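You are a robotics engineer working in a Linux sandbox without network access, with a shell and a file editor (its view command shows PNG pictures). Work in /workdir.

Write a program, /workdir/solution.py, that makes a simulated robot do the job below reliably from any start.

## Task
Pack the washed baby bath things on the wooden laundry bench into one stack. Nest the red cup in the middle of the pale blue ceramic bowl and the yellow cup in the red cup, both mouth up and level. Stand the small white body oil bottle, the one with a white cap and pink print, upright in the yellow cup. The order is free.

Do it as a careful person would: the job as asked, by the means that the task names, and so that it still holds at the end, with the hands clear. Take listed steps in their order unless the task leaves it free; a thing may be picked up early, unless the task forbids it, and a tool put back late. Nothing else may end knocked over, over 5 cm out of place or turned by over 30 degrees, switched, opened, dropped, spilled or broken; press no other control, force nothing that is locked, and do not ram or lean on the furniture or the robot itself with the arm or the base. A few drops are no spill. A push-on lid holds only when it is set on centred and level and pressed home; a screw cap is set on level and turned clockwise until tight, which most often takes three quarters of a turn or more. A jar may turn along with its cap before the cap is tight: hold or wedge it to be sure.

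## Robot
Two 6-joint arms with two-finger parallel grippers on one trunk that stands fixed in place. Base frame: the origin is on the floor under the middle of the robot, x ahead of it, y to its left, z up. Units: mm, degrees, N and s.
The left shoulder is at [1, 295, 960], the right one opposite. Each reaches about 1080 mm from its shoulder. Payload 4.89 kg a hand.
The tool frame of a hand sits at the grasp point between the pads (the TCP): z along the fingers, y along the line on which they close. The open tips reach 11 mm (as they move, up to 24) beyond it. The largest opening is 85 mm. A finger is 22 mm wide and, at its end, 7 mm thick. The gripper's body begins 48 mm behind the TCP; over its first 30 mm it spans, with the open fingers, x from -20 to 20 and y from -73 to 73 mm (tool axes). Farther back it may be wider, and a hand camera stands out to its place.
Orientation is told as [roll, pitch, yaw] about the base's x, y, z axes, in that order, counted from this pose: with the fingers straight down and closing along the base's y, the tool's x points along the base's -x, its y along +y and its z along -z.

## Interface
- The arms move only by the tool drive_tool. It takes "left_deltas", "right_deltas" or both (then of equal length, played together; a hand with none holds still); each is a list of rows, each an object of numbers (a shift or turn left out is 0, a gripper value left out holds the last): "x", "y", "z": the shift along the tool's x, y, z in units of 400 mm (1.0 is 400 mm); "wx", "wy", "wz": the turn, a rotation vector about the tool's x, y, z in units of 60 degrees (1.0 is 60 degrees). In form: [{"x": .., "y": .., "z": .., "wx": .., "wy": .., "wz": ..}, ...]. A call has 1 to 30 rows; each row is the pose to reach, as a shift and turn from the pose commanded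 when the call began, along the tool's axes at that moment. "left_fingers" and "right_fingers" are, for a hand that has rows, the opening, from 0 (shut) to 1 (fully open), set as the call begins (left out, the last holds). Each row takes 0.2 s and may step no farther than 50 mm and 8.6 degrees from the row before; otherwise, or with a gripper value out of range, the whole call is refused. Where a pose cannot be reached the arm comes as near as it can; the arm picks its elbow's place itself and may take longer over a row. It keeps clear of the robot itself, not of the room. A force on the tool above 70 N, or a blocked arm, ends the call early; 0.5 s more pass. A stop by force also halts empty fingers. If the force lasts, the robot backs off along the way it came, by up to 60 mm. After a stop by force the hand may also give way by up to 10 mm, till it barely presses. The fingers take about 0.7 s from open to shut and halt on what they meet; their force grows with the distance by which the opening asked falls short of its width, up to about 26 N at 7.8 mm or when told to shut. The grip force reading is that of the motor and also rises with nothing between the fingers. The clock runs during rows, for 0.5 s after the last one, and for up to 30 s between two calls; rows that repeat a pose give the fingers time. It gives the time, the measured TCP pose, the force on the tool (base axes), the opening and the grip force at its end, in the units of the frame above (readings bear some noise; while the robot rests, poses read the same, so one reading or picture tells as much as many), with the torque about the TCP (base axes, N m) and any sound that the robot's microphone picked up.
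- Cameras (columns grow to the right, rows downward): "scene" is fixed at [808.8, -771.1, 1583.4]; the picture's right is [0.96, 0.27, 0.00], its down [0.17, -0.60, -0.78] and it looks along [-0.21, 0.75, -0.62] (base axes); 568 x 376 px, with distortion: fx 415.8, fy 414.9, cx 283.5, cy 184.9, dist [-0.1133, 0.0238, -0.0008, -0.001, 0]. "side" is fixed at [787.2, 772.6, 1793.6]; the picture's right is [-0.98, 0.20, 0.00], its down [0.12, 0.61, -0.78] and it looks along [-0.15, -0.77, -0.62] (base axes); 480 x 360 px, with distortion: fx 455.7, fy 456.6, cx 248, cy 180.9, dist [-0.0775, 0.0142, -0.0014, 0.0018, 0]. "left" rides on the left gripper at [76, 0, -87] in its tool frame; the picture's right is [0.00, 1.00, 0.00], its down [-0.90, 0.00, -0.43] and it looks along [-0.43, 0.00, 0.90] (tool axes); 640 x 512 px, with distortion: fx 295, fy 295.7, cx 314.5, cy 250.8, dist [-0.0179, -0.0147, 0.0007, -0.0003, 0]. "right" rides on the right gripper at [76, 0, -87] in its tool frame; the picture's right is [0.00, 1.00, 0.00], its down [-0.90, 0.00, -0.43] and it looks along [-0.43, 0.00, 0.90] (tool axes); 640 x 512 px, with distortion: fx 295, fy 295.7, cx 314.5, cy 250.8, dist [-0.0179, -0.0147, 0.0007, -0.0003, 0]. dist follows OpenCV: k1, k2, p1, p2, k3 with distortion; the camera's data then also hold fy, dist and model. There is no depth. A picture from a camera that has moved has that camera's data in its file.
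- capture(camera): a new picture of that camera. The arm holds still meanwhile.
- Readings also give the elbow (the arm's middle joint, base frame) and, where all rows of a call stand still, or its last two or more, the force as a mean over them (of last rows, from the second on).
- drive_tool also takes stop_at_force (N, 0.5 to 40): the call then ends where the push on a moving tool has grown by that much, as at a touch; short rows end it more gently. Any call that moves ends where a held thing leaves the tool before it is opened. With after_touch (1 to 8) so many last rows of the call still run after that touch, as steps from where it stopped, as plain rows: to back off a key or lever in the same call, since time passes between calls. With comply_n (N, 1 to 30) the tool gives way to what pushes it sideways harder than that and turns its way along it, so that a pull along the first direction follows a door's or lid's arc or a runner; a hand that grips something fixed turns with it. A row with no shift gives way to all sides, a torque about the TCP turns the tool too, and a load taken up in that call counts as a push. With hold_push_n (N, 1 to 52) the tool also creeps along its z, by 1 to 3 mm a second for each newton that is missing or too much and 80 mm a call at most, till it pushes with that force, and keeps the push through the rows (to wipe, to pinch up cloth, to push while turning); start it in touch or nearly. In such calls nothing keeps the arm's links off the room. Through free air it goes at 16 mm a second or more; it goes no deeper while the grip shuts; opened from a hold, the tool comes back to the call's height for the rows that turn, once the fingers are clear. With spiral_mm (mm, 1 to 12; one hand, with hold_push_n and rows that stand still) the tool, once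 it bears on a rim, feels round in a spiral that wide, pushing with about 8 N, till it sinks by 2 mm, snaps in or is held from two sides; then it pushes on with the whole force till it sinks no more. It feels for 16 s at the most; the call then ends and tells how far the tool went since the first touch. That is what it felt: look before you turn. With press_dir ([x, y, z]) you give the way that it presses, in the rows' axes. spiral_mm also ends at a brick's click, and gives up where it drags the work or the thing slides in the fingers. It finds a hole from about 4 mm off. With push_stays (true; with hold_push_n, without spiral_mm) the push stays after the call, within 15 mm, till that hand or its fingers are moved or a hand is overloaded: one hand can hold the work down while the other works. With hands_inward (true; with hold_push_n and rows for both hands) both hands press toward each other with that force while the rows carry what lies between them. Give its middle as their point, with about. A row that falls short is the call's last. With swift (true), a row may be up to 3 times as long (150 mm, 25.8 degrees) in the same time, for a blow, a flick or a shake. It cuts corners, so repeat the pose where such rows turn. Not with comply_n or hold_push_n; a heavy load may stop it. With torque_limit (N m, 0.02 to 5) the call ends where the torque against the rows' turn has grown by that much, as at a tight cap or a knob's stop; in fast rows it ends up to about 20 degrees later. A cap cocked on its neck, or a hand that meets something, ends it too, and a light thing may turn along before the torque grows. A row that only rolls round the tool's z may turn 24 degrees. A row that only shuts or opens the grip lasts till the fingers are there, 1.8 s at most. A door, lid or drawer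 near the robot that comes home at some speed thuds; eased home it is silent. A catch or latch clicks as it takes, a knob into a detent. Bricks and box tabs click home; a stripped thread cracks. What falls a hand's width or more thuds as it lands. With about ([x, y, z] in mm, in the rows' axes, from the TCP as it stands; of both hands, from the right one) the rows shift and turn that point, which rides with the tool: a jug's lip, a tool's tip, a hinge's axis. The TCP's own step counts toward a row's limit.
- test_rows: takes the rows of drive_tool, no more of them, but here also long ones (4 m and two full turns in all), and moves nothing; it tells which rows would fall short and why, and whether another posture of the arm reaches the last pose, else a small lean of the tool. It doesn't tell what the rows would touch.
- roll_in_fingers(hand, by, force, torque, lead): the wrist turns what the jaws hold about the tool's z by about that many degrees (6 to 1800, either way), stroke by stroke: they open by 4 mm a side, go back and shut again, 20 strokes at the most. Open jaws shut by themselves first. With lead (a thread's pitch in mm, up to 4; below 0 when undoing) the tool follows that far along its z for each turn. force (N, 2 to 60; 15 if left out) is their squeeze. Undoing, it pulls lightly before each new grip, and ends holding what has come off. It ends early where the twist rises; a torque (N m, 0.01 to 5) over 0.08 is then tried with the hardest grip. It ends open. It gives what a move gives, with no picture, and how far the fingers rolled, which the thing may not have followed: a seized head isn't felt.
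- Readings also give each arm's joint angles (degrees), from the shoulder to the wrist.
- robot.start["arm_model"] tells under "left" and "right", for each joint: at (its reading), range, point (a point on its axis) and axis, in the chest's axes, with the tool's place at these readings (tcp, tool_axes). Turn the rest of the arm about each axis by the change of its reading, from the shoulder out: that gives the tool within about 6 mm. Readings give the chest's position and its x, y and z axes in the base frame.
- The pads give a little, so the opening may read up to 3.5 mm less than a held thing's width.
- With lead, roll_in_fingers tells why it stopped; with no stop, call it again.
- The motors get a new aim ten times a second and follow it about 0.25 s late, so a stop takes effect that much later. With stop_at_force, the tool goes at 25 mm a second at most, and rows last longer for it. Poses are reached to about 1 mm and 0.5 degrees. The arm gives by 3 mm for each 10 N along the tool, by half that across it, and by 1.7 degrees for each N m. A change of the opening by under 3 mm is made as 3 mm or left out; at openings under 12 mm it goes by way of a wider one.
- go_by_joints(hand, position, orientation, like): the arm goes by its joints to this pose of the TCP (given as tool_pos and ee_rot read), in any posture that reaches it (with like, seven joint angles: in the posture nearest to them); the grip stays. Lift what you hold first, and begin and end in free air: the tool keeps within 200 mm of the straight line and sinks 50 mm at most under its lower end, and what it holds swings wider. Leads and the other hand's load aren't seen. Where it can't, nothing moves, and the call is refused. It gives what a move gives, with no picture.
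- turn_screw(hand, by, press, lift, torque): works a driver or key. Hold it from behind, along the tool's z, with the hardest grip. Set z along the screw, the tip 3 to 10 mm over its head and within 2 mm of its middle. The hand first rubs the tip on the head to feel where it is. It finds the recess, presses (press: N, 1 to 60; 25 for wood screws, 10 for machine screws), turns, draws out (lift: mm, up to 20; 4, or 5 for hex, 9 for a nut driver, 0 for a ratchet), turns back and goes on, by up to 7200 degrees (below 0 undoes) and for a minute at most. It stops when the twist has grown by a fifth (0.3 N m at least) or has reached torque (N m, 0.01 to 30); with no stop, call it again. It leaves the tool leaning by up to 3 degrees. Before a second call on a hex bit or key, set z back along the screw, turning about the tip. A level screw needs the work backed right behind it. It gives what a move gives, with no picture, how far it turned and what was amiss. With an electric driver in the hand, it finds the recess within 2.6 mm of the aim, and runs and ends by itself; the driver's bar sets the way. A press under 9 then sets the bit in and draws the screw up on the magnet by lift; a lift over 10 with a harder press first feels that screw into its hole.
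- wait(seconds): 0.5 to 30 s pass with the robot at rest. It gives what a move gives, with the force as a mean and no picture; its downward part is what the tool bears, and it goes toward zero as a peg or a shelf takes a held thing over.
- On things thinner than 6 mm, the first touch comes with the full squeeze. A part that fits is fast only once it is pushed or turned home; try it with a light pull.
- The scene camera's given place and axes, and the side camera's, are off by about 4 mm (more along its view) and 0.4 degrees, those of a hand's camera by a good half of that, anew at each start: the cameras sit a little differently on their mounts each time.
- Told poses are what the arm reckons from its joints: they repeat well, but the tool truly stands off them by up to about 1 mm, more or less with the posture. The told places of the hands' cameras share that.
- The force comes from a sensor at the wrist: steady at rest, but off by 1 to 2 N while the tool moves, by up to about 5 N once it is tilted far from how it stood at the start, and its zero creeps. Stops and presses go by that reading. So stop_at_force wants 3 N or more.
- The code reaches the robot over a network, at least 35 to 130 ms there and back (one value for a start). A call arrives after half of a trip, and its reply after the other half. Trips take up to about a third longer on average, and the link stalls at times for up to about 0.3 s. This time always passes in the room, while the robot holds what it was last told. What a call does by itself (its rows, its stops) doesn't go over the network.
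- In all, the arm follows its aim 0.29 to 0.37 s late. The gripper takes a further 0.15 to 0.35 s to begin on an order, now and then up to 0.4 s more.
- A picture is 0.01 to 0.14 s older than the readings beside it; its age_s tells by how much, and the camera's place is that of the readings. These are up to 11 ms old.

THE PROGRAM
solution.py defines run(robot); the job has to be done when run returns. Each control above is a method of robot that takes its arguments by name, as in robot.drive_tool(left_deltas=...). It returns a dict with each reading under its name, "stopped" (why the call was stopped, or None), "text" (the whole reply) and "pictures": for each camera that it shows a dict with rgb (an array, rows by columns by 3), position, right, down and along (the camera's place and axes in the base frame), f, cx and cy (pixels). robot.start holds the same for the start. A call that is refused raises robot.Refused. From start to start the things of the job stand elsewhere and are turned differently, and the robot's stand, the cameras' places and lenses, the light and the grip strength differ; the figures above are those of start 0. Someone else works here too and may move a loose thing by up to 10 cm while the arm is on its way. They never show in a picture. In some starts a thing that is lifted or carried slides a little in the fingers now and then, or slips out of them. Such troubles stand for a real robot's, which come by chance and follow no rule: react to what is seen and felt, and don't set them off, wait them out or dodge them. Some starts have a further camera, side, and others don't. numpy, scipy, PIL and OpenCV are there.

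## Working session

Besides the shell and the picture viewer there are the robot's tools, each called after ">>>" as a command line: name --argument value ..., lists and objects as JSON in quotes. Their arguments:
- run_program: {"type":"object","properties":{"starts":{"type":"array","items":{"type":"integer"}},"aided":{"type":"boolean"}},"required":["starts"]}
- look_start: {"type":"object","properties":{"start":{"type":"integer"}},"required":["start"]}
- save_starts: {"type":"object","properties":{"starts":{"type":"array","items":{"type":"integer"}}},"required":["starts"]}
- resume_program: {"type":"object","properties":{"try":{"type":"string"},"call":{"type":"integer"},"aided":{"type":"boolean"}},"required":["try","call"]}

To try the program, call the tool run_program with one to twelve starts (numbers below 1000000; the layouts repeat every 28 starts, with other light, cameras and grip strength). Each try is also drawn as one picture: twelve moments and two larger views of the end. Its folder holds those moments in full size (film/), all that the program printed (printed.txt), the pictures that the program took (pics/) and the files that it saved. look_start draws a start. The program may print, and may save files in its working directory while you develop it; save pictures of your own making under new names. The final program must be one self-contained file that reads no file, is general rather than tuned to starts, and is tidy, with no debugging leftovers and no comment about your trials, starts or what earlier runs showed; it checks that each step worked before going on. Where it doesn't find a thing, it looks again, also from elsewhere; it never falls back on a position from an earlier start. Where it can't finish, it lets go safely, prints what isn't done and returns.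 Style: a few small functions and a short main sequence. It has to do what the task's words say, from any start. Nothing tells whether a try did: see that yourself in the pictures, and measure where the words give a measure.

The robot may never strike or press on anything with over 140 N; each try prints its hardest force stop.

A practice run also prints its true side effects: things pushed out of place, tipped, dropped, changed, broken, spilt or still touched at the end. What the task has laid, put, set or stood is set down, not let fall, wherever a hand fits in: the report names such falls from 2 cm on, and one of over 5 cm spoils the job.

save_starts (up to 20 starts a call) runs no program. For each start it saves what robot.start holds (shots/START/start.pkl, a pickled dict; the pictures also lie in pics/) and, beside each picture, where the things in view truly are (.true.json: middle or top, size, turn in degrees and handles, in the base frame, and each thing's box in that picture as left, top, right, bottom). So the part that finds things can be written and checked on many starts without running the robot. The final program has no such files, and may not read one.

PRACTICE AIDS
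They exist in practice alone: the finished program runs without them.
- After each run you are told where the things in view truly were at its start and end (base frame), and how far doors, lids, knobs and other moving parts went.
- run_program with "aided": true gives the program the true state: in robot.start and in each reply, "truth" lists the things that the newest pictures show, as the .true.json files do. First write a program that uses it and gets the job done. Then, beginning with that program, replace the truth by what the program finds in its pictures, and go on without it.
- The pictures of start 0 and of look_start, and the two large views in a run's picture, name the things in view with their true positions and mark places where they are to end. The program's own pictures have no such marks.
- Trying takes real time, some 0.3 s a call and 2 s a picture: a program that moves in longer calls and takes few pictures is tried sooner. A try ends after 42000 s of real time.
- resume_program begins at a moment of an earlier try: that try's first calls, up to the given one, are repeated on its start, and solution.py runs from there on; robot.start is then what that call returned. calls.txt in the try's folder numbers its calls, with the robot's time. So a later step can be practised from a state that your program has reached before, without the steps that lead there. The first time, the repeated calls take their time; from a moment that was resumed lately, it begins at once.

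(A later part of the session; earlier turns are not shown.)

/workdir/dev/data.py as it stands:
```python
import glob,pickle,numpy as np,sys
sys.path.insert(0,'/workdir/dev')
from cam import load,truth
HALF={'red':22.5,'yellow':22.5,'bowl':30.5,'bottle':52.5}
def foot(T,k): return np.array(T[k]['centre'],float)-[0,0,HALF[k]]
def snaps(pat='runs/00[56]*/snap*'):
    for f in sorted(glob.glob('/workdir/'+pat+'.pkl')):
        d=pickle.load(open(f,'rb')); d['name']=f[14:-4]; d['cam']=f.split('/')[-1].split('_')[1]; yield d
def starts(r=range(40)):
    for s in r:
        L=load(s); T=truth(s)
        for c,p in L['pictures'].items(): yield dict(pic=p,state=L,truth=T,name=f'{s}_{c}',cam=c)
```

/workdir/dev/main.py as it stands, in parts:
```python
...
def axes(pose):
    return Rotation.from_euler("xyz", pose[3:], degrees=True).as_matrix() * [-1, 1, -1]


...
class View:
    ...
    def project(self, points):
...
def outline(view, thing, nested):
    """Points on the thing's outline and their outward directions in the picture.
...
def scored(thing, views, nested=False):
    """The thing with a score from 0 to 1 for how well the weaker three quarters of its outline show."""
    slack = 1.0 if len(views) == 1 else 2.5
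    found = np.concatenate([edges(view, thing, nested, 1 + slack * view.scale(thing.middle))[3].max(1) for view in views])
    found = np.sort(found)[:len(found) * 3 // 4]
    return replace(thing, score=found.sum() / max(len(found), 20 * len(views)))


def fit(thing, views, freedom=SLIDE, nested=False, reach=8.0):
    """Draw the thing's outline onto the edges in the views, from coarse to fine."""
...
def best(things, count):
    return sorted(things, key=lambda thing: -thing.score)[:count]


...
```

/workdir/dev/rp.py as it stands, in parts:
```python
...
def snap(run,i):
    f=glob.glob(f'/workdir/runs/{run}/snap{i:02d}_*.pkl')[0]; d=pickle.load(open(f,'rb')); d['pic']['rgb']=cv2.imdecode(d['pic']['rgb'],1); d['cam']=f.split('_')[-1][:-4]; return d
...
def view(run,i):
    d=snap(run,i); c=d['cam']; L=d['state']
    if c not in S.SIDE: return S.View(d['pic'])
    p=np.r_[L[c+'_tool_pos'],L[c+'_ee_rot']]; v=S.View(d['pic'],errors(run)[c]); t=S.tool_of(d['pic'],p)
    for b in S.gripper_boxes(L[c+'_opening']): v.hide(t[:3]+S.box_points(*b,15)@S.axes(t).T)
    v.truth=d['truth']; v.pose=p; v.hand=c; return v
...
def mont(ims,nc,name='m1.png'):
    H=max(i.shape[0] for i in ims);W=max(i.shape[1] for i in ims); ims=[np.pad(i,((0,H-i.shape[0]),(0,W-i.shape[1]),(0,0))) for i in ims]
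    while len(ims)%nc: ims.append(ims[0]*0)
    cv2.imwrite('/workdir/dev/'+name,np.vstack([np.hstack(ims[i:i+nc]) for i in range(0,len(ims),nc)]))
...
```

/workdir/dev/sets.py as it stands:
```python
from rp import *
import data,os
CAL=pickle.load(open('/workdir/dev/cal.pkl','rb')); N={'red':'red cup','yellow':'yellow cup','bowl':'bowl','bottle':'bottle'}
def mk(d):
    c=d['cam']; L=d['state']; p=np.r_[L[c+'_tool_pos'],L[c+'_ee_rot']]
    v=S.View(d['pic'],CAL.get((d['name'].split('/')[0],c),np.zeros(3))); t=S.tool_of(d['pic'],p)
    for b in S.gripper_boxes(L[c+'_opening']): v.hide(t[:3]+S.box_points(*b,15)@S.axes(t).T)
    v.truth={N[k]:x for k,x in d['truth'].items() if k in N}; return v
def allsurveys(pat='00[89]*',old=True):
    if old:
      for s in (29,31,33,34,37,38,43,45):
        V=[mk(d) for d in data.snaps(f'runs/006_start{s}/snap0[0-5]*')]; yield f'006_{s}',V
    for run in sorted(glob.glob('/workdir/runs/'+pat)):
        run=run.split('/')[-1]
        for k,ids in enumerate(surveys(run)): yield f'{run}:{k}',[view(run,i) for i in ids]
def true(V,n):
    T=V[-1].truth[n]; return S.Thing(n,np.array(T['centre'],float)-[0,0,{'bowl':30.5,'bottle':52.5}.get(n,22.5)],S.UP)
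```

```bash
cd /workdir; for s in 159 161; do echo == $s; grep -E '^(survey|plan_transfer|!!|lower|sight|watch_|mount|  +\*)' runs/015_start$s/log.txt | cut -c1-330; done
```

```text
== 159
mount_error [3.8, 0.8, 3.6]
mount_error [1.0, -1.6, -0.4]
survey (['bowl'], ['bowl@[740.0, -9.0, 930.0] tilt 0 sc 0.94 err [2.6, 2.3, 0.5]', 'bottle@[955.0, 41.0, 955.0] tilt 0 sc 0.78 err [2.5, 3.0, 0.5]', 'yellow cup@[678.0, -313.0, 922.0] tilt 0 sc 0.87 err [0.5, -0.3, -0.5]', 'red cup@[865.0, 112.0, 922.0] tilt 0 sc 0.84 err [1.9, 2.1, -0.5]'])
plan_transfer ('red cup', 'left', 5.4, [865.0, 112.0, 948.0, 0.0, -10.0, 60.0], None, 'grip', 45, -10.0, 'room', 18.4)
sight red cup@[860.0, 114.0, 922.0] tilt 0 sc 0.77 err [-2.9, 4.4, -0.5]
sight red cup@[860.0, 115.0, 922.0] tilt 0 sc 0.42 err [-2.5, 4.5, -0.5]
          * red cup [859.0, 113.0, 923.0, 0]
          * red cup [858.0, 112.0, 967.0, 0]
          * red cup [736.0, -7.0, 1012.0, 2]
watch_load red cup@[743.0, -11.0, 1008.0] tilt 5 sc 0.76 err [6.8, -3.9, -4.3]
watch_stack ['bowl@[743.0, -11.0, 930.0] tilt 0 sc 0.67 err [6.2, 0.4, 0.5]']
          * red cup [736.0, -6.0, 1016.0, 6]
watch_load red cup@[743.0, -10.0, 1012.0] tilt 1 sc 0.76 err [7.1, -4.1, -3.7]
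watch_stack ['bowl@[743.0, -11.0, 930.0] tilt 0 sc 0.66 err [6.4, 0.3, 0.5]']
          * red cup [737.0, -7.0, 930.0, 6]
lower (True, -0.6, [737.2, -7.1, 956.4, -0.0, -15.3, -30.0])
          * bowl [738.0, -8.0, 930.0, 0]
          * red cup [738.0, -7.0, 927.0, 0]
!! watch_stack the bowl is not to be seen
survey (['bowl', 'red cup'], ['bowl@[741.0, -6.0, 930.0] tilt 0 sc 0.94 err [3.1, 1.6, 0.5]', 'red cup@[741.0, -5.0, 926.0] tilt 0 sc 0.89 err [2.7, 2.4, -0.5]', 'bottle@[954.0, 41.0, 955.0] tilt 0 sc 0.77 err [2.3, 2.6, 0.5]', 'yellow cup@[679.0, -313.0, 922.0] tilt 0 sc 0.76 err [1.4, -0.4, -0.5]'])
plan_transfer ('yellow cup', 'right', 0.3, [678.0, -313.0, 951.0, 0.0, -10.0, 0.0], None, 'grip', 45, -10.0, 'room', 40.3)
sight yellow cup@[679.0, -313.0, 922.0] tilt 0 sc 0.94 err [0.8, -0.1, -0.5]
sight yellow cup@[679.0, -313.0, 922.0] tilt 0 sc 0.89 err [1.2, 0.5, -0.5]
          * yellow cup [677.0, -313.0, 968.0, 0]
          * yellow cup [741.0, -4.0, 1013.0, 0]
watch_load yellow cup@[742.0, -4.0, 1013.0] tilt 0 sc 0.00 err [0.6, -0.1, 0.4]
watch_stack ['bowl@[738.0, -8.0, 930.0] tilt 0 sc 0.97 err [0.1, 0.4, 0.5]', 'red cup@[738.0, -6.0, 926.0] tilt 0 sc 0.89 err [0.0, 0.6, -0.5]']
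          * yellow cup [737.0, -7.0, 941.0, 0]
lower (True, 10.5, [737.0, -6.7, 959.1, 0.0, -10.0, 15.0])
          * yellow cup [738.0, -7.0, 931.0, 0]
watch_stack ['bowl@[738.0, -8.0, 930.0] tilt 0 sc 0.96 err [0.2, 0.4, 0.5]', 'red cup@[739.0, -6.0, 926.0] tilt 0 sc 0.70 err [0.6, 0.7, -0.5]', 'yellow cup@[738.0, -6.0, 930.0] tilt 0 sc 0.88 err [0.3, 0.5, -0.5]']
plan_transfer ('bottle', 'left', 5.7, [950.0, 42.0, 974.0, -0.0, -35.0, -20.0], None, 'grip', 68, -35.0, 'room', 34.9)
sight bottle@[955.0, 40.0, 955.0] tilt 0 sc 0.78 err [2.6, 1.9, 0.5]
sight bottle@[955.0, 40.0, 955.0] tilt 0 sc 0.78 err [2.9, 2.3, 0.5]
          * bottle [954.0, 42.0, 953.0, 1]
          * bottle [953.0, 42.0, 1033.0, 2]
          * bottle [738.0, -5.0, 1042.0, 2]
watch_load bottle@[730.0, -1.0, 1041.0] tilt 20 sc 0.64 err [-7.7, 2.3, -3.1]
watch_stack ['bowl@[745.0, -9.0, 930.0] tilt 0 sc 0.90 err [7.1, -1.5, 0.5]', 'red cup@[745.0, -8.0, 926.0] tilt 0 sc 0.69 err [6.7, -1.4, -0.5]', 'yellow cup@[745.0, -8.0, 930.0] tilt 0 sc 0.87 err [6.6, -1.3, -0.5]']
          * bottle [753.0, -11.0, 1043.0, 20]
watch_load bottle@[745.0, -8.0, 1045.0] tilt 0 sc 0.64 err [-8.3, 2.8, -0.3]
watch_stack ['bowl@[745.0, -8.0, 930.0] tilt 0 sc 0.68 err [7.2, -0.4, 0.5]', 'red cup@[744.0, -8.0, 926.0] tilt 0 sc 0.84 err [5.8, -0.7, -0.5]', 'yellow cup@[744.0, -8.0, 930.0] tilt 0 sc 0.87 err [6.0, -0.6, -0.5]']
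          * bottle [752.0, -11.0, 966.0, 20]
lower (True, 1.5, [755.0, -14.0, 986.0, 0.0, -15.4, -30.0])
          * bottle [754.0, -12.0, 966.0, 22]
!! watch_stack the bottle is not seated in the yellow cup
survey (['bowl', 'red cup', 'yellow cup'], ['bowl@[740.0, -5.0, 930.0] tilt 0 sc 0.76 err [2.5, 2.8, 0.5]', 'red cup@[742.0, -3.0, 926.0] tilt 0 sc 0.41 err [3.8, 4.0, -0.5]', 'yellow cup@[743.0, -4.0, 930.0] tilt 0 sc 0.78 err [4.9, 2.7, -0.5]', 'bottle@[760.0, -8.0, 964.0] tilt 23 sc 0.46 err [4.6, 4.3, -4.1]'])
plan_transfer ('bottle', 'left', 21.6, [761.0, -10.0, 983.0, 4.0, -22.0, -16.0], None, 'grip', 68, -45.0, 'room', 6.5)
sight bottle@[762.0, -11.0, 964.0] tilt 23 sc 0.60 err [7.2, 1.2, -4.1]
          * bottle [755.0, -9.0, 966.0, 21]
          * bottle [755.0, -9.0, 1046.0, 21]
          * bottle [735.0, -2.0, 1044.0, 3]
watch_load bottle@[734.0, -2.0, 1040.0] tilt 19 sc 0.63 err [0.2, 0.2, -6.0]
watch_stack ['bowl@[746.0, -7.0, 930.0] tilt 0 sc 0.92 err [8.3, 0.6, 0.5]', 'red cup@[746.0, -6.0, 926.0] tilt 0 sc 0.64 err [8.1, 0.6, -0.5]', 'yellow cup@[746.0, -6.0, 930.0] tilt 0 sc 0.93 err [8.1, 0.6, -0.5]']
          * bottle [749.0, -7.0, 1048.0, 17]
watch_load bottle@[747.0, -7.0, 1044.0] tilt 0 sc 0.63 err [-1.3, 0.0, -6.4]
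watch_stack ['bowl@[746.0, -6.0, 930.0] tilt 0 sc 0.76 err [7.5, 1.6, 0.5]', 'red cup@[745.0, -6.0, 926.0] tilt 0 sc 0.81 err [6.8, 0.9, -0.5]', 'yellow cup@[744.0, -6.0, 930.0] tilt 0 sc 0.86 err [6.3, 1.1, -0.5]']
          * bottle [746.0, -6.0, 966.0, 17]
lower (True, -4.2, [754.0, -8.5, 988.3, 0.0, -26.3, -15.0])
          * bottle [755.0, -8.0, 965.0, 28]
watch_stack ['bowl@[745.0, -6.0, 930.0] tilt 0 sc 0.70 err [7.5, 1.6, 0.5]', 'red cup@[745.0, -6.0, 926.0] tilt 0 sc 0.58 err [6.7, 0.8, -0.5]', 'yellow cup@[744.0, -6.0, 930.0] tilt 0 sc 0.67 err [6.3, 1.0, -0.5]', 'bottle@[738.0, 0.0, 967.0] tilt 0 sc 0.55 err [-16.9, 8.4, -0.5]']
survey (['bowl', 'red cup', 'yellow cup'], ['bowl@[740.0, -6.0, 930.0] tilt 0 sc 0.78 err [2.4, 2.1, 0.5]', 'red cup@[742.0, -3.0, 926.0] tilt 0 sc 0.64 err [4.1, 4.5, -0.5]', 'yellow cup@[742.0, -3.0, 930.0] tilt 0 sc 0.81 err [4.5, 4.1, -0.5]', 'bottle@[761.0, -4.0, 967.0] tilt 28 sc 0.49 err [4.8, 4.4, 0.1]'])
plan_transfer ('bottle', 'right', 19.3, [766.0, -4.0, 987.0, 0.0, -7.0, -5.0], None, 'grip', 68, -35.0, 'room', 7.4)
sight bottle@[756.0, -8.0, 967.0] tilt 28 sc 0.57 err [-0.3, 0.3, 0.1]
          * bottle [755.0, -8.0, 1044.0, 25]
          * bottle [743.0, -3.0, 1042.0, 3]
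watch_load bottle@[742.0, -3.0, 1045.0] tilt 0 sc 0.00 err [-1.1, -0.3, 0.9]
watch_stack ['bowl@[738.0, -7.0, 930.0] tilt 0 sc 0.95 err [0.3, 0.6, 0.5]', 'red cup@[738.0, -6.0, 926.0] tilt 0 sc 0.66 err [0.5, 0.8, -0.5]', 'yellow cup@[738.0, -6.0, 930.0] tilt 0 sc 0.94 err [-0.4, 0.7, -0.5]']
          * bottle [739.0, -6.0, 1042.0, 4]
watch_load bottle@[738.0, -6.0, 1045.0] tilt 0 sc 0.00 err [-1.0, 0.1, 0.6]
watch_stack ['bowl@[738.0, -7.0, 930.0] tilt 0 sc 0.96 err [0.2, 0.7, 0.5]', 'red cup@[738.0, -6.0, 926.0] tilt 0 sc 0.65 err [0.4, 0.9, -0.5]', 'yellow cup@[737.0, -6.0, 930.0] tilt 0 sc 0.93 err [-0.6, 0.7, -0.5]']
          * bottle [738.0, -6.0, 965.0, 4]
lower (True, 1.3, [733.1, -7.5, 986.4, 0.0, -35.0, 15.0])
          * bottle [742.0, -5.0, 964.0, 0]
watch_stack ['bowl@[738.0, -7.0, 930.0] tilt 0 sc 0.87 err [0.0, 0.6, 0.5]', 'red cup@[739.0, -6.0, 926.0] tilt 0 sc 0.52 err [0.5, 0.9, -0.5]', 'yellow cup@[737.0, -6.0, 930.0] tilt 0 sc 0.67 err [-0.6, 0.6, -0.5]', 'bottle@[742.0, -4.0, 967.0] tilt 0 sc 0.88 err [0.4, 0.9, 0.5]']
survey (['bowl', 'red cup', 'yellow cup', 'bottle'], ['bowl@[741.0, -6.0, 930.0] tilt 0 sc 0.91 err [3.3, 2.3, 0.5]', 'red cup@[742.0, -3.0, 926.0] tilt 0 sc 0.36 err [3.7, 4.0, -0.5]', 'yellow cup@[741.0, -4.0, 930.0] tilt 0 sc 0.50 err [3.4, 2.9, -0.5]', 'bottle@[745.0, 0.0, 967.0] tilt 0 sc 0.70 err [3.0, 5.2, 0.5]'])
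== 161
mount_error [1.2, 0.4, 3.4]
mount_error [1.6, 0.4, 3.0]
survey (['bowl'], ['bowl@[702.0, -86.0, 930.0] tilt 0 sc 0.91 err [-1.3, -1.3, 0.5]', 'bottle@[795.0, 100.0, 955.0] tilt 0 sc 0.49 err [1.3, -2.3, 0.5]', 'yellow cup@[700.0, -256.0, 922.0] tilt 0 sc 0.71 err [-1.4, -2.8, -0.5]', 'red cup@[882.0, 3.0, 922.0] tilt 0 sc 0.85 err [-0.6, -2.7, -0.5]'])
plan_transfer ('red cup', 'left', 3.4, [881.0, 4.0, 948.0, 0.0, -20.0, -20.0], None, 'grip', 45, -20.0, 'room', 22.8)
sight red cup@[882.0, 7.0, 922.0] tilt 0 sc 0.84 err [-1.2, 0.6, -0.5]
sight red cup@[882.0, 7.0, 922.0] tilt 0 sc 0.87 err [-1.1, 0.9, -0.5]
          * red cup [883.0, 6.0, 967.0, 0]
          * red cup [703.0, -87.0, 1012.0, 0]
watch_load red cup@[701.0, -86.0, 1012.0] tilt 0 sc 0.00 err [-1.7, 0.6, -0.2]
watch_stack ['bowl@[701.0, -84.0, 930.0] tilt 0 sc 0.87 err [-1.8, 1.4, 0.5]']
          * red cup [703.0, -84.0, 927.0, 0]
lower (True, 0.3, [700.2, -83.1, 952.0, 0.0, -20.0, -30.0])
          * bowl [704.0, -83.0, 930.0, 0]
          * red cup [704.0, -82.0, 927.0, 0]
watch_stack ['bowl@[702.0, -82.0, 930.0] tilt 0 sc 0.87 err [-2.3, 1.2, 0.5]', 'red cup@[702.0, -81.0, 926.0] tilt 0 sc 0.85 err [-1.8, 1.4, -0.5]']
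plan_transfer ('yellow cup', 'right', 0.0, [700.0, -256.0, 951.0, 0.0, 0.0, 0.0], None, 'grip', 45, 0.0, 'room', 41.6)
sight yellow cup@[702.0, -255.0, 922.0] tilt 0 sc 0.72 err [0.9, -2.1, -0.5]
sight yellow cup@[702.0, -255.0, 922.0] tilt 0 sc 0.82 err [0.8, -1.6, -0.5]
          * yellow cup [701.0, -254.0, 967.0, 0]
          * yellow cup [703.0, -79.0, 1012.0, 0]
watch_load yellow cup@[708.0, -79.0, 1007.0] tilt 6 sc 0.47 err [4.6, 1.0, -4.8]
watch_stack ['bowl@[704.0, -84.0, 930.0] tilt 0 sc 0.91 err [0.3, -1.5, 0.5]', 'red cup@[704.0, -83.0, 926.0] tilt 0 sc 0.87 err [0.5, -1.0, -0.5]']
          * yellow cup [700.0, -83.0, 1018.0, 6]
watch_load yellow cup@[705.0, -83.0, 1012.0] tilt 0 sc 0.47 err [5.0, -0.0, -5.6]
watch_stack ['bowl@[704.0, -85.0, 930.0] tilt 0 sc 0.92 err [0.3, -1.6, 0.5]', 'red cup@[704.0, -83.0, 926.0] tilt 0 sc 0.89 err [0.5, -1.2, -0.5]']
          * red cup [698.0, -86.0, 930.0, 7]
          * yellow cup [696.0, -86.0, 956.0, 17]
lower (True, 18.9, [703.2, -83.6, 964.4, 0.0, 5.9, 15.0])
          * red cup [703.0, -84.0, 927.0, 0]
          * yellow cup [704.0, -84.0, 931.0, 0]
watch_stack ['bowl@[704.0, -85.0, 930.0] tilt 0 sc 0.92 err [1.1, -1.6, 0.5]', 'red cup@[705.0, -85.0, 926.0] tilt 0 sc 0.93 err [1.8, -1.1, -0.5]', 'yellow cup@[705.0, -86.0, 930.0] tilt 0 sc 0.64 err [0.7, -2.4, -0.5]']
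plan_transfer ('bottle', 'left', 0.6, [793.0, 100.0, 976.0, 0.0, -15.0, -10.0], None, 'grip', 68, -15.0, 'room', 31.5)
sight bottle@[795.0, 101.0, 955.0] tilt 0 sc 0.50 err [1.4, -1.5, 0.5]
sight bottle@[796.0, 102.0, 955.0] tilt 0 sc 0.56 err [2.2, 0.1, 0.5]
          * bottle [794.0, 102.0, 1032.0, 0]
          * bottle [704.0, -85.0, 1043.0, 1]
watch_load bottle@[714.0, -92.0, 1033.0] tilt 9 sc 0.70 err [9.3, -6.9, -12.8]
watch_stack ['bowl@[701.0, -82.0, 930.0] tilt 0 sc 0.88 err [-1.6, 1.2, 0.5]', 'red cup@[702.0, -83.0, 926.0] tilt 0 sc 0.88 err [-0.6, 0.9, -0.5]', 'yellow cup@[704.0, -86.0, 930.0] tilt 0 sc 0.65 err [-0.4, -1.7, -0.5]']
          * bottle [693.0, -77.0, 1053.0, 9]
watch_load bottle@[704.0, -85.0, 1044.0] tilt 0 sc 0.70 err [10.8, -8.3, -11.1]
watch_stack ['bowl@[701.0, -82.0, 930.0] tilt 0 sc 0.90 err [-1.7, 0.9, 0.5]', 'red cup@[702.0, -83.0, 926.0] tilt 0 sc 0.76 err [-0.7, 0.8, -0.5]', 'yellow cup@[703.0, -86.0, 930.0] tilt 0 sc 0.60 err [-0.7, -2.1, -0.5]']
          * bottle [692.0, -78.0, 966.0, 9]
lower (False, -9.3, [687.9, -77.3, 998.1, -0.0, -23.8, -30.0])
          * bottle [691.0, -78.0, 1053.0, 9]
watch_load bottle@[704.0, -86.0, 1045.0] tilt 0 sc 0.70 err [11.6, -7.7, -10.9]
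watch_stack ['bowl@[701.0, -82.0, 930.0] tilt 0 sc 0.89 err [-1.8, 1.1, 0.5]', 'red cup@[702.0, -83.0, 926.0] tilt 0 sc 0.76 err [-0.8, 0.9, -0.5]', 'yellow cup@[703.0, -86.0, 930.0] tilt 0 sc 0.60 err [-1.1, -2.1, -0.5]']
          * bottle [692.0, -79.0, 966.0, 9]
lower (False, -9.4, [687.6, -77.3, 998.1, -0.0, -23.8, -30.0])
          * bottle [692.0, -78.0, 1053.0, 9]
watch_load bottle@[703.0, -86.0, 1045.0] tilt 0 sc 0.70 err [10.8, -7.6, -10.6]
watch_stack ['bowl@[701.0, -82.0, 930.0] tilt 0 sc 0.90 err [-1.9, 1.2, 0.5]', 'red cup@[702.0, -83.0, 926.0] tilt 0 sc 0.74 err [-1.0, 1.0, -0.5]', 'yellow cup@[703.0, -86.0, 930.0] tilt 0 sc 0.61 err [-1.0, -1.8, -0.5]']
          * bottle [693.0, -79.0, 966.0, 9]
lower (False, -9.2, [687.6, -77.0, 998.1, -0.0, -23.8, -30.0])
          * bottle [691.0, -78.0, 1053.0, 9]
watch_load bottle@[704.0, -85.0, 1045.0] tilt 0 sc 0.70 err [11.6, -7.2, -10.6]
watch_stack ['bowl@[701.0, -82.0, 930.0] tilt 0 sc 0.89 err [-1.8, 1.0, 0.5]', 'red cup@[702.0, -83.0, 926.0] tilt 0 sc 0.75 err [-1.1, 1.1, -0.5]', 'yellow cup@[703.0, -86.0, 930.0] tilt 0 sc 0.61 err [-1.1, -1.8, -0.5]']
          * bottle [692.0, -79.0, 966.0, 9]
lower (False, -9.1, [687.5, -77.0, 998.1, -0.0, -23.8, -30.0])
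          * bottle [691.0, -78.0, 1052.0, 9]
          * bottle [692.0, -78.0, 1054.0, 9]
watch_load bottle@[703.0, -85.0, 1046.0] tilt 0 sc 0.70 err [11.1, -7.3, -10.9]
watch_stack ['bowl@[701.0, -82.0, 930.0] tilt 0 sc 0.89 err [-2.0, 1.0, 0.5]', 'red cup@[702.0, -83.0, 926.0] tilt 0 sc 0.77 err [-1.2, 0.9, -0.5]', 'yellow cup@[703.0, -86.0, 930.0] tilt 0 sc 0.60 err [-1.4, -2.0, -0.5]']
          * bottle [692.0, -80.0, 966.0, 9]
lower (False, -9.3, [687.2, -77.2, 998.1, -0.0, -23.8, -30.0])
          * bottle [691.0, -78.0, 1053.0, 9]
!! place the bottle would not go into its place
          * bottle [795.0, 102.0, 1031.0, 1]
          * bottle [794.0, 102.0, 953.0, 1]
lower (True, 0.2, [793.4, 100.9, 975.5, 0.0, -15.0, -10.0])
survey (['bowl', 'red cup', 'yellow cup'], ['bowl@[702.0, -84.0, 930.0] tilt 0 sc 0.92 err [-1.0, -1.3, 0.5]', 'red cup@[703.0, -85.0, 926.0] tilt 0 sc 0.54 err [0.1, -1.2, -0.5]', 'yellow cup@[704.0, -86.0, 930.0] tilt 0 sc 0.68 err [0.8, -2.0, -0.5]', 'bottle@[796.0, 100.0, 955.0] tilt 0 sc 0.47 err [1.9, -1.0, 0.5]'])
plan_transfer ('bottle', 'left', 0.8, [794.0, 101.0, 976.0, 0.0, -15.0, -40.0], None, 'grip', 68, -15.0, 'room', 21.8)
sight bottle@[795.0, 100.0, 955.0] tilt 0 sc 0.53 err [1.1, -1.0, 0.5]
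sight bottle@[795.0, 100.0, 955.0] tilt 0 sc 0.54 err [1.5, -1.1, 0.5]
          * bottle [794.0, 101.0, 1032.0, 1]
          * bottle [702.0, -84.0, 1042.0, 0]
watch_load bottle@[704.0, -85.0, 1045.0] tilt 0 sc 0.00 err [1.7, -0.8, 0.4]
watch_stack ['bowl@[701.0, -82.0, 930.0] tilt 0 sc 0.93 err [-1.6, 0.8, 0.5]', 'red cup@[702.0, -83.0, 926.0] tilt 0 sc 0.87 err [-0.8, 0.6, -0.5]', 'yellow cup@[703.0, -86.0, 930.0] tilt 0 sc 0.68 err [0.1, -1.9, -0.5]']
          * bottle [702.0, -86.0, 964.0, 0]
lower (True, -0.0, [701.3, -84.9, 987.5, 0.0, -15.0, -30.0])
watch_stack ['bowl@[701.0, -82.0, 930.0] tilt 0 sc 0.86 err [-1.6, 1.1, 0.5]', 'red cup@[702.0, -83.0, 926.0] tilt 0 sc 0.69 err [-0.7, 0.8, -0.5]', 'yellow cup@[703.0, -86.0, 930.0] tilt 0 sc 0.52 err [0.4, -1.5, -0.5]', 'bottle@[700.0, -84.0, 967.0] tilt 0 sc 0.80 err [-2.1, 1.6, 0.5]']
survey (['bowl', 'red cup', 'yellow cup', 'bottle'], ['bowl@[702.0, -85.0, 930.0] tilt 0 sc 0.87 err [-0.7, -2.1, 0.5]', 'red cup@[703.0, -86.0, 926.0] tilt 0 sc 0.40 err [0.2, -1.7, -0.5]', 'yellow cup@[703.0, -87.0, 930.0] tilt 0 sc 0.41 err [0.5, -2.9, -0.5]', 'bottle@[701.0, -89.0, 967.0] tilt 0 sc 0.65 err [-0.8, -2.7, 0.5]
```

```bash
cd /workdir/dev; python - <<'E'
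from ed import rep,between,save
import inspect,ed; print(inspect.getsource(ed))
E
cat r2.py; grep -nE 'snap|watch_load' ../runs/015_start161/log.txt | cut -c1-100 | head -40
```

```text
s=open('/workdir/dev/main.py').read()
def rep(a,b,n=1):
    global s
    assert s.count(a)==n,(a,s.count(a)); s=s.replace(a,b)
def between(a,b,new):
    global s
    i=s.index(a); j=s.index(b,i); s=s[:i]+new+s[j:]
def save(): open('/workdir/dev/main.py','w').write(s)

from sets import *
from b1 import events
from dataclasses import replace
import sys
rng=np.random.default_rng(0); st={}
for run in sorted(glob.glob('/workdir/runs/0[01][089]*')):
    run=run.split('/')[-1]
    if run[:3]<'008': continue
    for kind,n,i in events(run):
        if kind=='stack' or (kind=='load')!=(sys.argv[1]=='l') or (run=='009_start107' and i>25): continue
        v=view(run,i)
        if v.truth[n]['tilt']>4: continue
        t=true([v],n)
        if np.linalg.norm((t.middle-v.pose[:3])[:2])>30: continue
        if kind!='load':
            a=rng.uniform(0,7); tr=S.fit(replace(t,foot=t.foot+5*np.array([np.cos(a),np.sin(a),0])),[v],reach=5); riv=[0]
            for a in np.arange(8)*np.pi/4:
                x0=replace(t,foot=t.foot+rng.uniform(45,90)*np.array([np.cos(a),np.sin(a),0])); x=S.fit(x0,[v],reach=5)
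                if S.apart(x,x0)<14: riv.append(x.score)
            r=(tr.score,S.apart(tr,t),max(riv))
            if r[0]<.6 or r[1]>3.5: print(run,i,kind,n,np.round(r,2))
        else:
            x,y,z=S.axes(v.pose).T; F=np.array([[*x,0,0,0],[*z,0,0,0],[0,0,0,*y]])
            def go(b):
                s=S.scored(b,[v]); f=S.best([S.fit(replace(b,foot=b.foot-d*S.UP),[v],F,reach=4) for d in (0,7,14)],1)[0]; return s.score,f.score,np.linalg.norm((f.foot-t.foot)[:2]),abs((f.foot-t.foot)[2]),f.tilt
            r=go(t)+go(replace(t,foot=t.foot+8*S.UP))+go(t.nudged(np.r_[0,0,0,y*.2*40]))
            if n=='bottle': print(run[-3:],int(round(v.pose[4])),'  |  '.join('%.2f %.2f %2.0f %2.0f %2.0f'%r[k:k+5] for k in (0,5,10)))
        st.setdefault((kind,n),[]).append(r)
for k,X in st.items(): X=np.array(X); print(k,len(X),'\n  min',X.min(0).round(2),'\n  med',np.median(X,0).round(2),'\n  max',X.max(0).round(2))
1:   1 snap00 left
3:   2 snap01 right
8:   6 snap02 left
10:   8 snap03 left
12:   10 snap04 left
15:   13 snap05 right
17:   15 snap06 right
19:   17 snap07 right
25:   21 snap08 left
28:   23 snap09 left
36:   27 snap10 left
37:watch_load red cup@[701.0, -86.0, 1012.0] tilt 0 sc 0.00 err [-1.7, 0.6, -0.2]
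47:   31 snap11 left
54:   36 snap12 right
57:   38 snap13 right
65:   42 snap14 right
66:watch_load yellow cup@[708.0, -79.0, 1007.0] tilt 6 sc 0.47 err [4.6, 1.0, -4.8]
70:   44 snap15 right
71:watch_load yellow cup@[705.0, -83.0, 1012.0] tilt 0 sc 0.47 err [5.0, -0.0, -5.6]
82:   48 snap16 right
89:   53 snap17 left
92:   55 snap18 left
100:   59 snap19 left
101:watch_load bottle@[714.0, -92.0, 1033.0] tilt 9 sc 0.70 err [9.3, -6.9, -12.8]
105:   61 snap20 left
106:watch_load bottle@[704.0, -85.0, 1044.0] tilt 0 sc 0.70 err [10.8, -8.3, -11.1]
114:   65 snap21 left
115:watch_load bottle@[704.0, -86.0, 1045.0] tilt 0 sc 0.70 err [11.6, -7.7, -10.9]
123:   69 snap22 left
124:watch_load bottle@[703.0, -86.0, 1045.0] tilt 0 sc 0.70 err [10.8, -7.6, -10.6]
132:   73 snap23 left
133:watch_load bottle@[704.0, -85.0, 1045.0] tilt 0 sc 0.70 err [11.6, -7.2, -10.6]
142:   77 snap24 left
143:watch_load bottle@[703.0, -85.0, 1046.0] tilt 0 sc 0.70 err [11.1, -7.3, -10.9]
161:   87 snap25 left
163:   89 snap26 left
165:   91 snap27 left
168:   94 snap28 right
170:   96 snap29 right
172:   98 snap30 right
```

```bash
cd /workdir/dev; cat sets.py; sed -n 1,30p b1.py; cat > l1.py <<'E'
from sets import *
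from dataclasses import replace
run='015_start161'; ims=[]
for i,n in ((13,S.YELLOW),(14,S.YELLOW),(18,S.BOTTLE),(19,S.BOTTLE)):
    v=view(run,i); t=true([v],n)
    x,y,z=S.axes(v.pose).T; F=np.array([[*x,0,0,0],[*z,0,0,0],[0,0,0,*y]])
    s=S.scored(t,[v]); fs=[S.fit(replace(t,foot=t.foot+d*S.UP),[v],F,reach=4) for d in (7,0,-7,-14)]
    print(i,n,round(s.score,2),[(round(f.score,2),(f.middle-t.middle).round(1),round(f.tilt)) for f in fs])
    Z=3; im=cv2.resize(np.clip(255*(snap(run,i)['pic']['rgb'][...,::-1]/255.)**0.7,0,255).astype(np.uint8),None,fx=Z,fy=Z,interpolation=cv2.INTER_CUBIC)
    for th,col in ((t,(0,255,0)),(S.best(fs,1)[0],(255,0,0))):
        for p in v.project(S.outline(v,th,False)[0]): cv2.circle(im,tuple(((p+.5)*Z).astype(int).tolist()),2,col,-1)
    ims.append(im[170*Z:470*Z,190*Z:440*Z])
mont(ims,2)
E
python l1.py
```

```text
from rp import *
import data,os
CAL=pickle.load(open('/workdir/dev/cal.pkl','rb')); N={'red':'red cup','yellow':'yellow cup','bowl':'bowl','bottle':'bottle'}
def mk(d):
    c=d['cam']; L=d['state']; p=np.r_[L[c+'_tool_pos'],L[c+'_ee_rot']]
    v=S.View(d['pic'],CAL.get((d['name'].split('/')[0],c),np.zeros(3))); t=S.tool_of(d['pic'],p)
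    for b in S.gripper_boxes(L[c+'_opening']): v.hide(t[:3]+S.box_points(*b,15)@S.axes(t).T)
    v.truth={N[k]:x for k,x in d['truth'].items() if k in N}; return v
def allsurveys(pat='00[89]*',old=True):
    if old:
      for s in (29,31,33,34,37,38,43,45):
        V=[mk(d) for d in data.snaps(f'runs/006_start{s}/snap0[0-5]*')]; yield f'006_{s}',V
    for run in sorted(glob.glob('/workdir/runs/'+pat)):
        run=run.split('/')[-1]
        for k,ids in enumerate(surveys(run)): yield f'{run}:{k}',[view(run,i) for i in ids]
def true(V,n):
    T=V[-1].truth[n]; return S.Thing(n,np.array(T['centre'],float)-[0,0,{'bowl':30.5,'bottle':52.5}.get(n,22.5)],S.UP)
# collect profiles: kind, name, tag, true profiles, rival profiles
from sets import *
from dataclasses import replace
import sys
def prof(vs,t,nested=False):
    out=[]
    for v in vs:
        pts,n=S.outline(v,t,nested); reach=1+(1 if len(vs)==1 else 2.5)*v.scale(t.middle)
        off=np.arange(-int(reach)-3,int(reach)+4.); px=v.project(pts)[:,None]+off[:,None]*n[:,None]; tg=np.c_[-n[:,1],n[:,0]][:,None]
        c,f=(S.sample(i,px) for i in (v.rgb,v.free)); d=S.sample(v.rgb,px+tg)-S.sample(v.rgb,px-tg); seen=(f[:,np.abs(off)==3]>.99).all(1)
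        if seen.any(): out.append((c[seen].astype(np.float16),d[seen].astype(np.float16),f[seen].astype(np.float16)))
    return out
def events(run):
    last=None;k=0
    for l in open(f'/workdir/runs/{run}/log.txt'):
        m=re.search(r'snap(\d+)',l)
        if m: last=int(m[1])
        if l.startswith('plan_transfer'): k=0
        m=re.match(r'(?:!! )?sight (?:the )?(bottle|red cup|yellow cup)',l)
        if m: k+=1; yield f'sight{k}',m[1],last
        m=re.match(r'watch_load (bottle|red cup|yellow cup)',l)
        if m: yield 'load',m[1],last
        if 'watch_stack' in l: yield 'stack',None,last
if __name__=='__main__':
  R=[]; rng=np.random.default_rng(0)
  if sys.argv[1]=='s':
    for tag,V in allsurveys('0[01][089]*'):
        vs=[V[i] for i in (0,2,3,5)]
        for n in S.STACK:
            if V[-1].truth[n]['tilt']>5: continue
13 yellow cup 0.78 [(np.float32(0.81), array([ 1.4,  0. , -1.9]), 0), (np.float32(0.81), array([ 1.4,  0. , -1.9]), 0), (np.float32(0.81), array([ 1.4, -0. , -1.8]), 0), (np.float32(0.81), array([ 1.4, -0.1, -1.8]), 0)]
14 yellow cup 0.36 [(np.float32(0.47), array([ 4.3,  1.2, -4.5]), 5), (np.float32(0.47), array([ 4.3,  1.1, -4.5]), 5), (np.float32(0.47), array([ 4.3,  1.1, -4.5]), 5), (np.float32(0.46), array([ 4.4,  1.1, -4.6]), 5)]
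18 bottle 0.8 [(np.float64(0.79), array([ 2.1, -0.4, -1.6]), 3), (np.float64(0.79), array([ 2.2, -0.4, -1.6]), 3), (np.float64(0.78), array([ 2.3, -0.4, -1.7]), 3), (np.float64(0.58), array([  0.1,  -0. , -10.7]), 5)]
19 bottle 0.7 [(np.float64(0.61), array([ 0.9, -0.5,  3.4]), 6), (np.float64(0.71), array([ 2.4, -1.4, -2.5]), 4), (np.float64(0.76), array([ 4.2, -2.4, -6.3]), 4), (np.float64(0.64), array([  1.8,  -1. , -14.1]), 4)]
```

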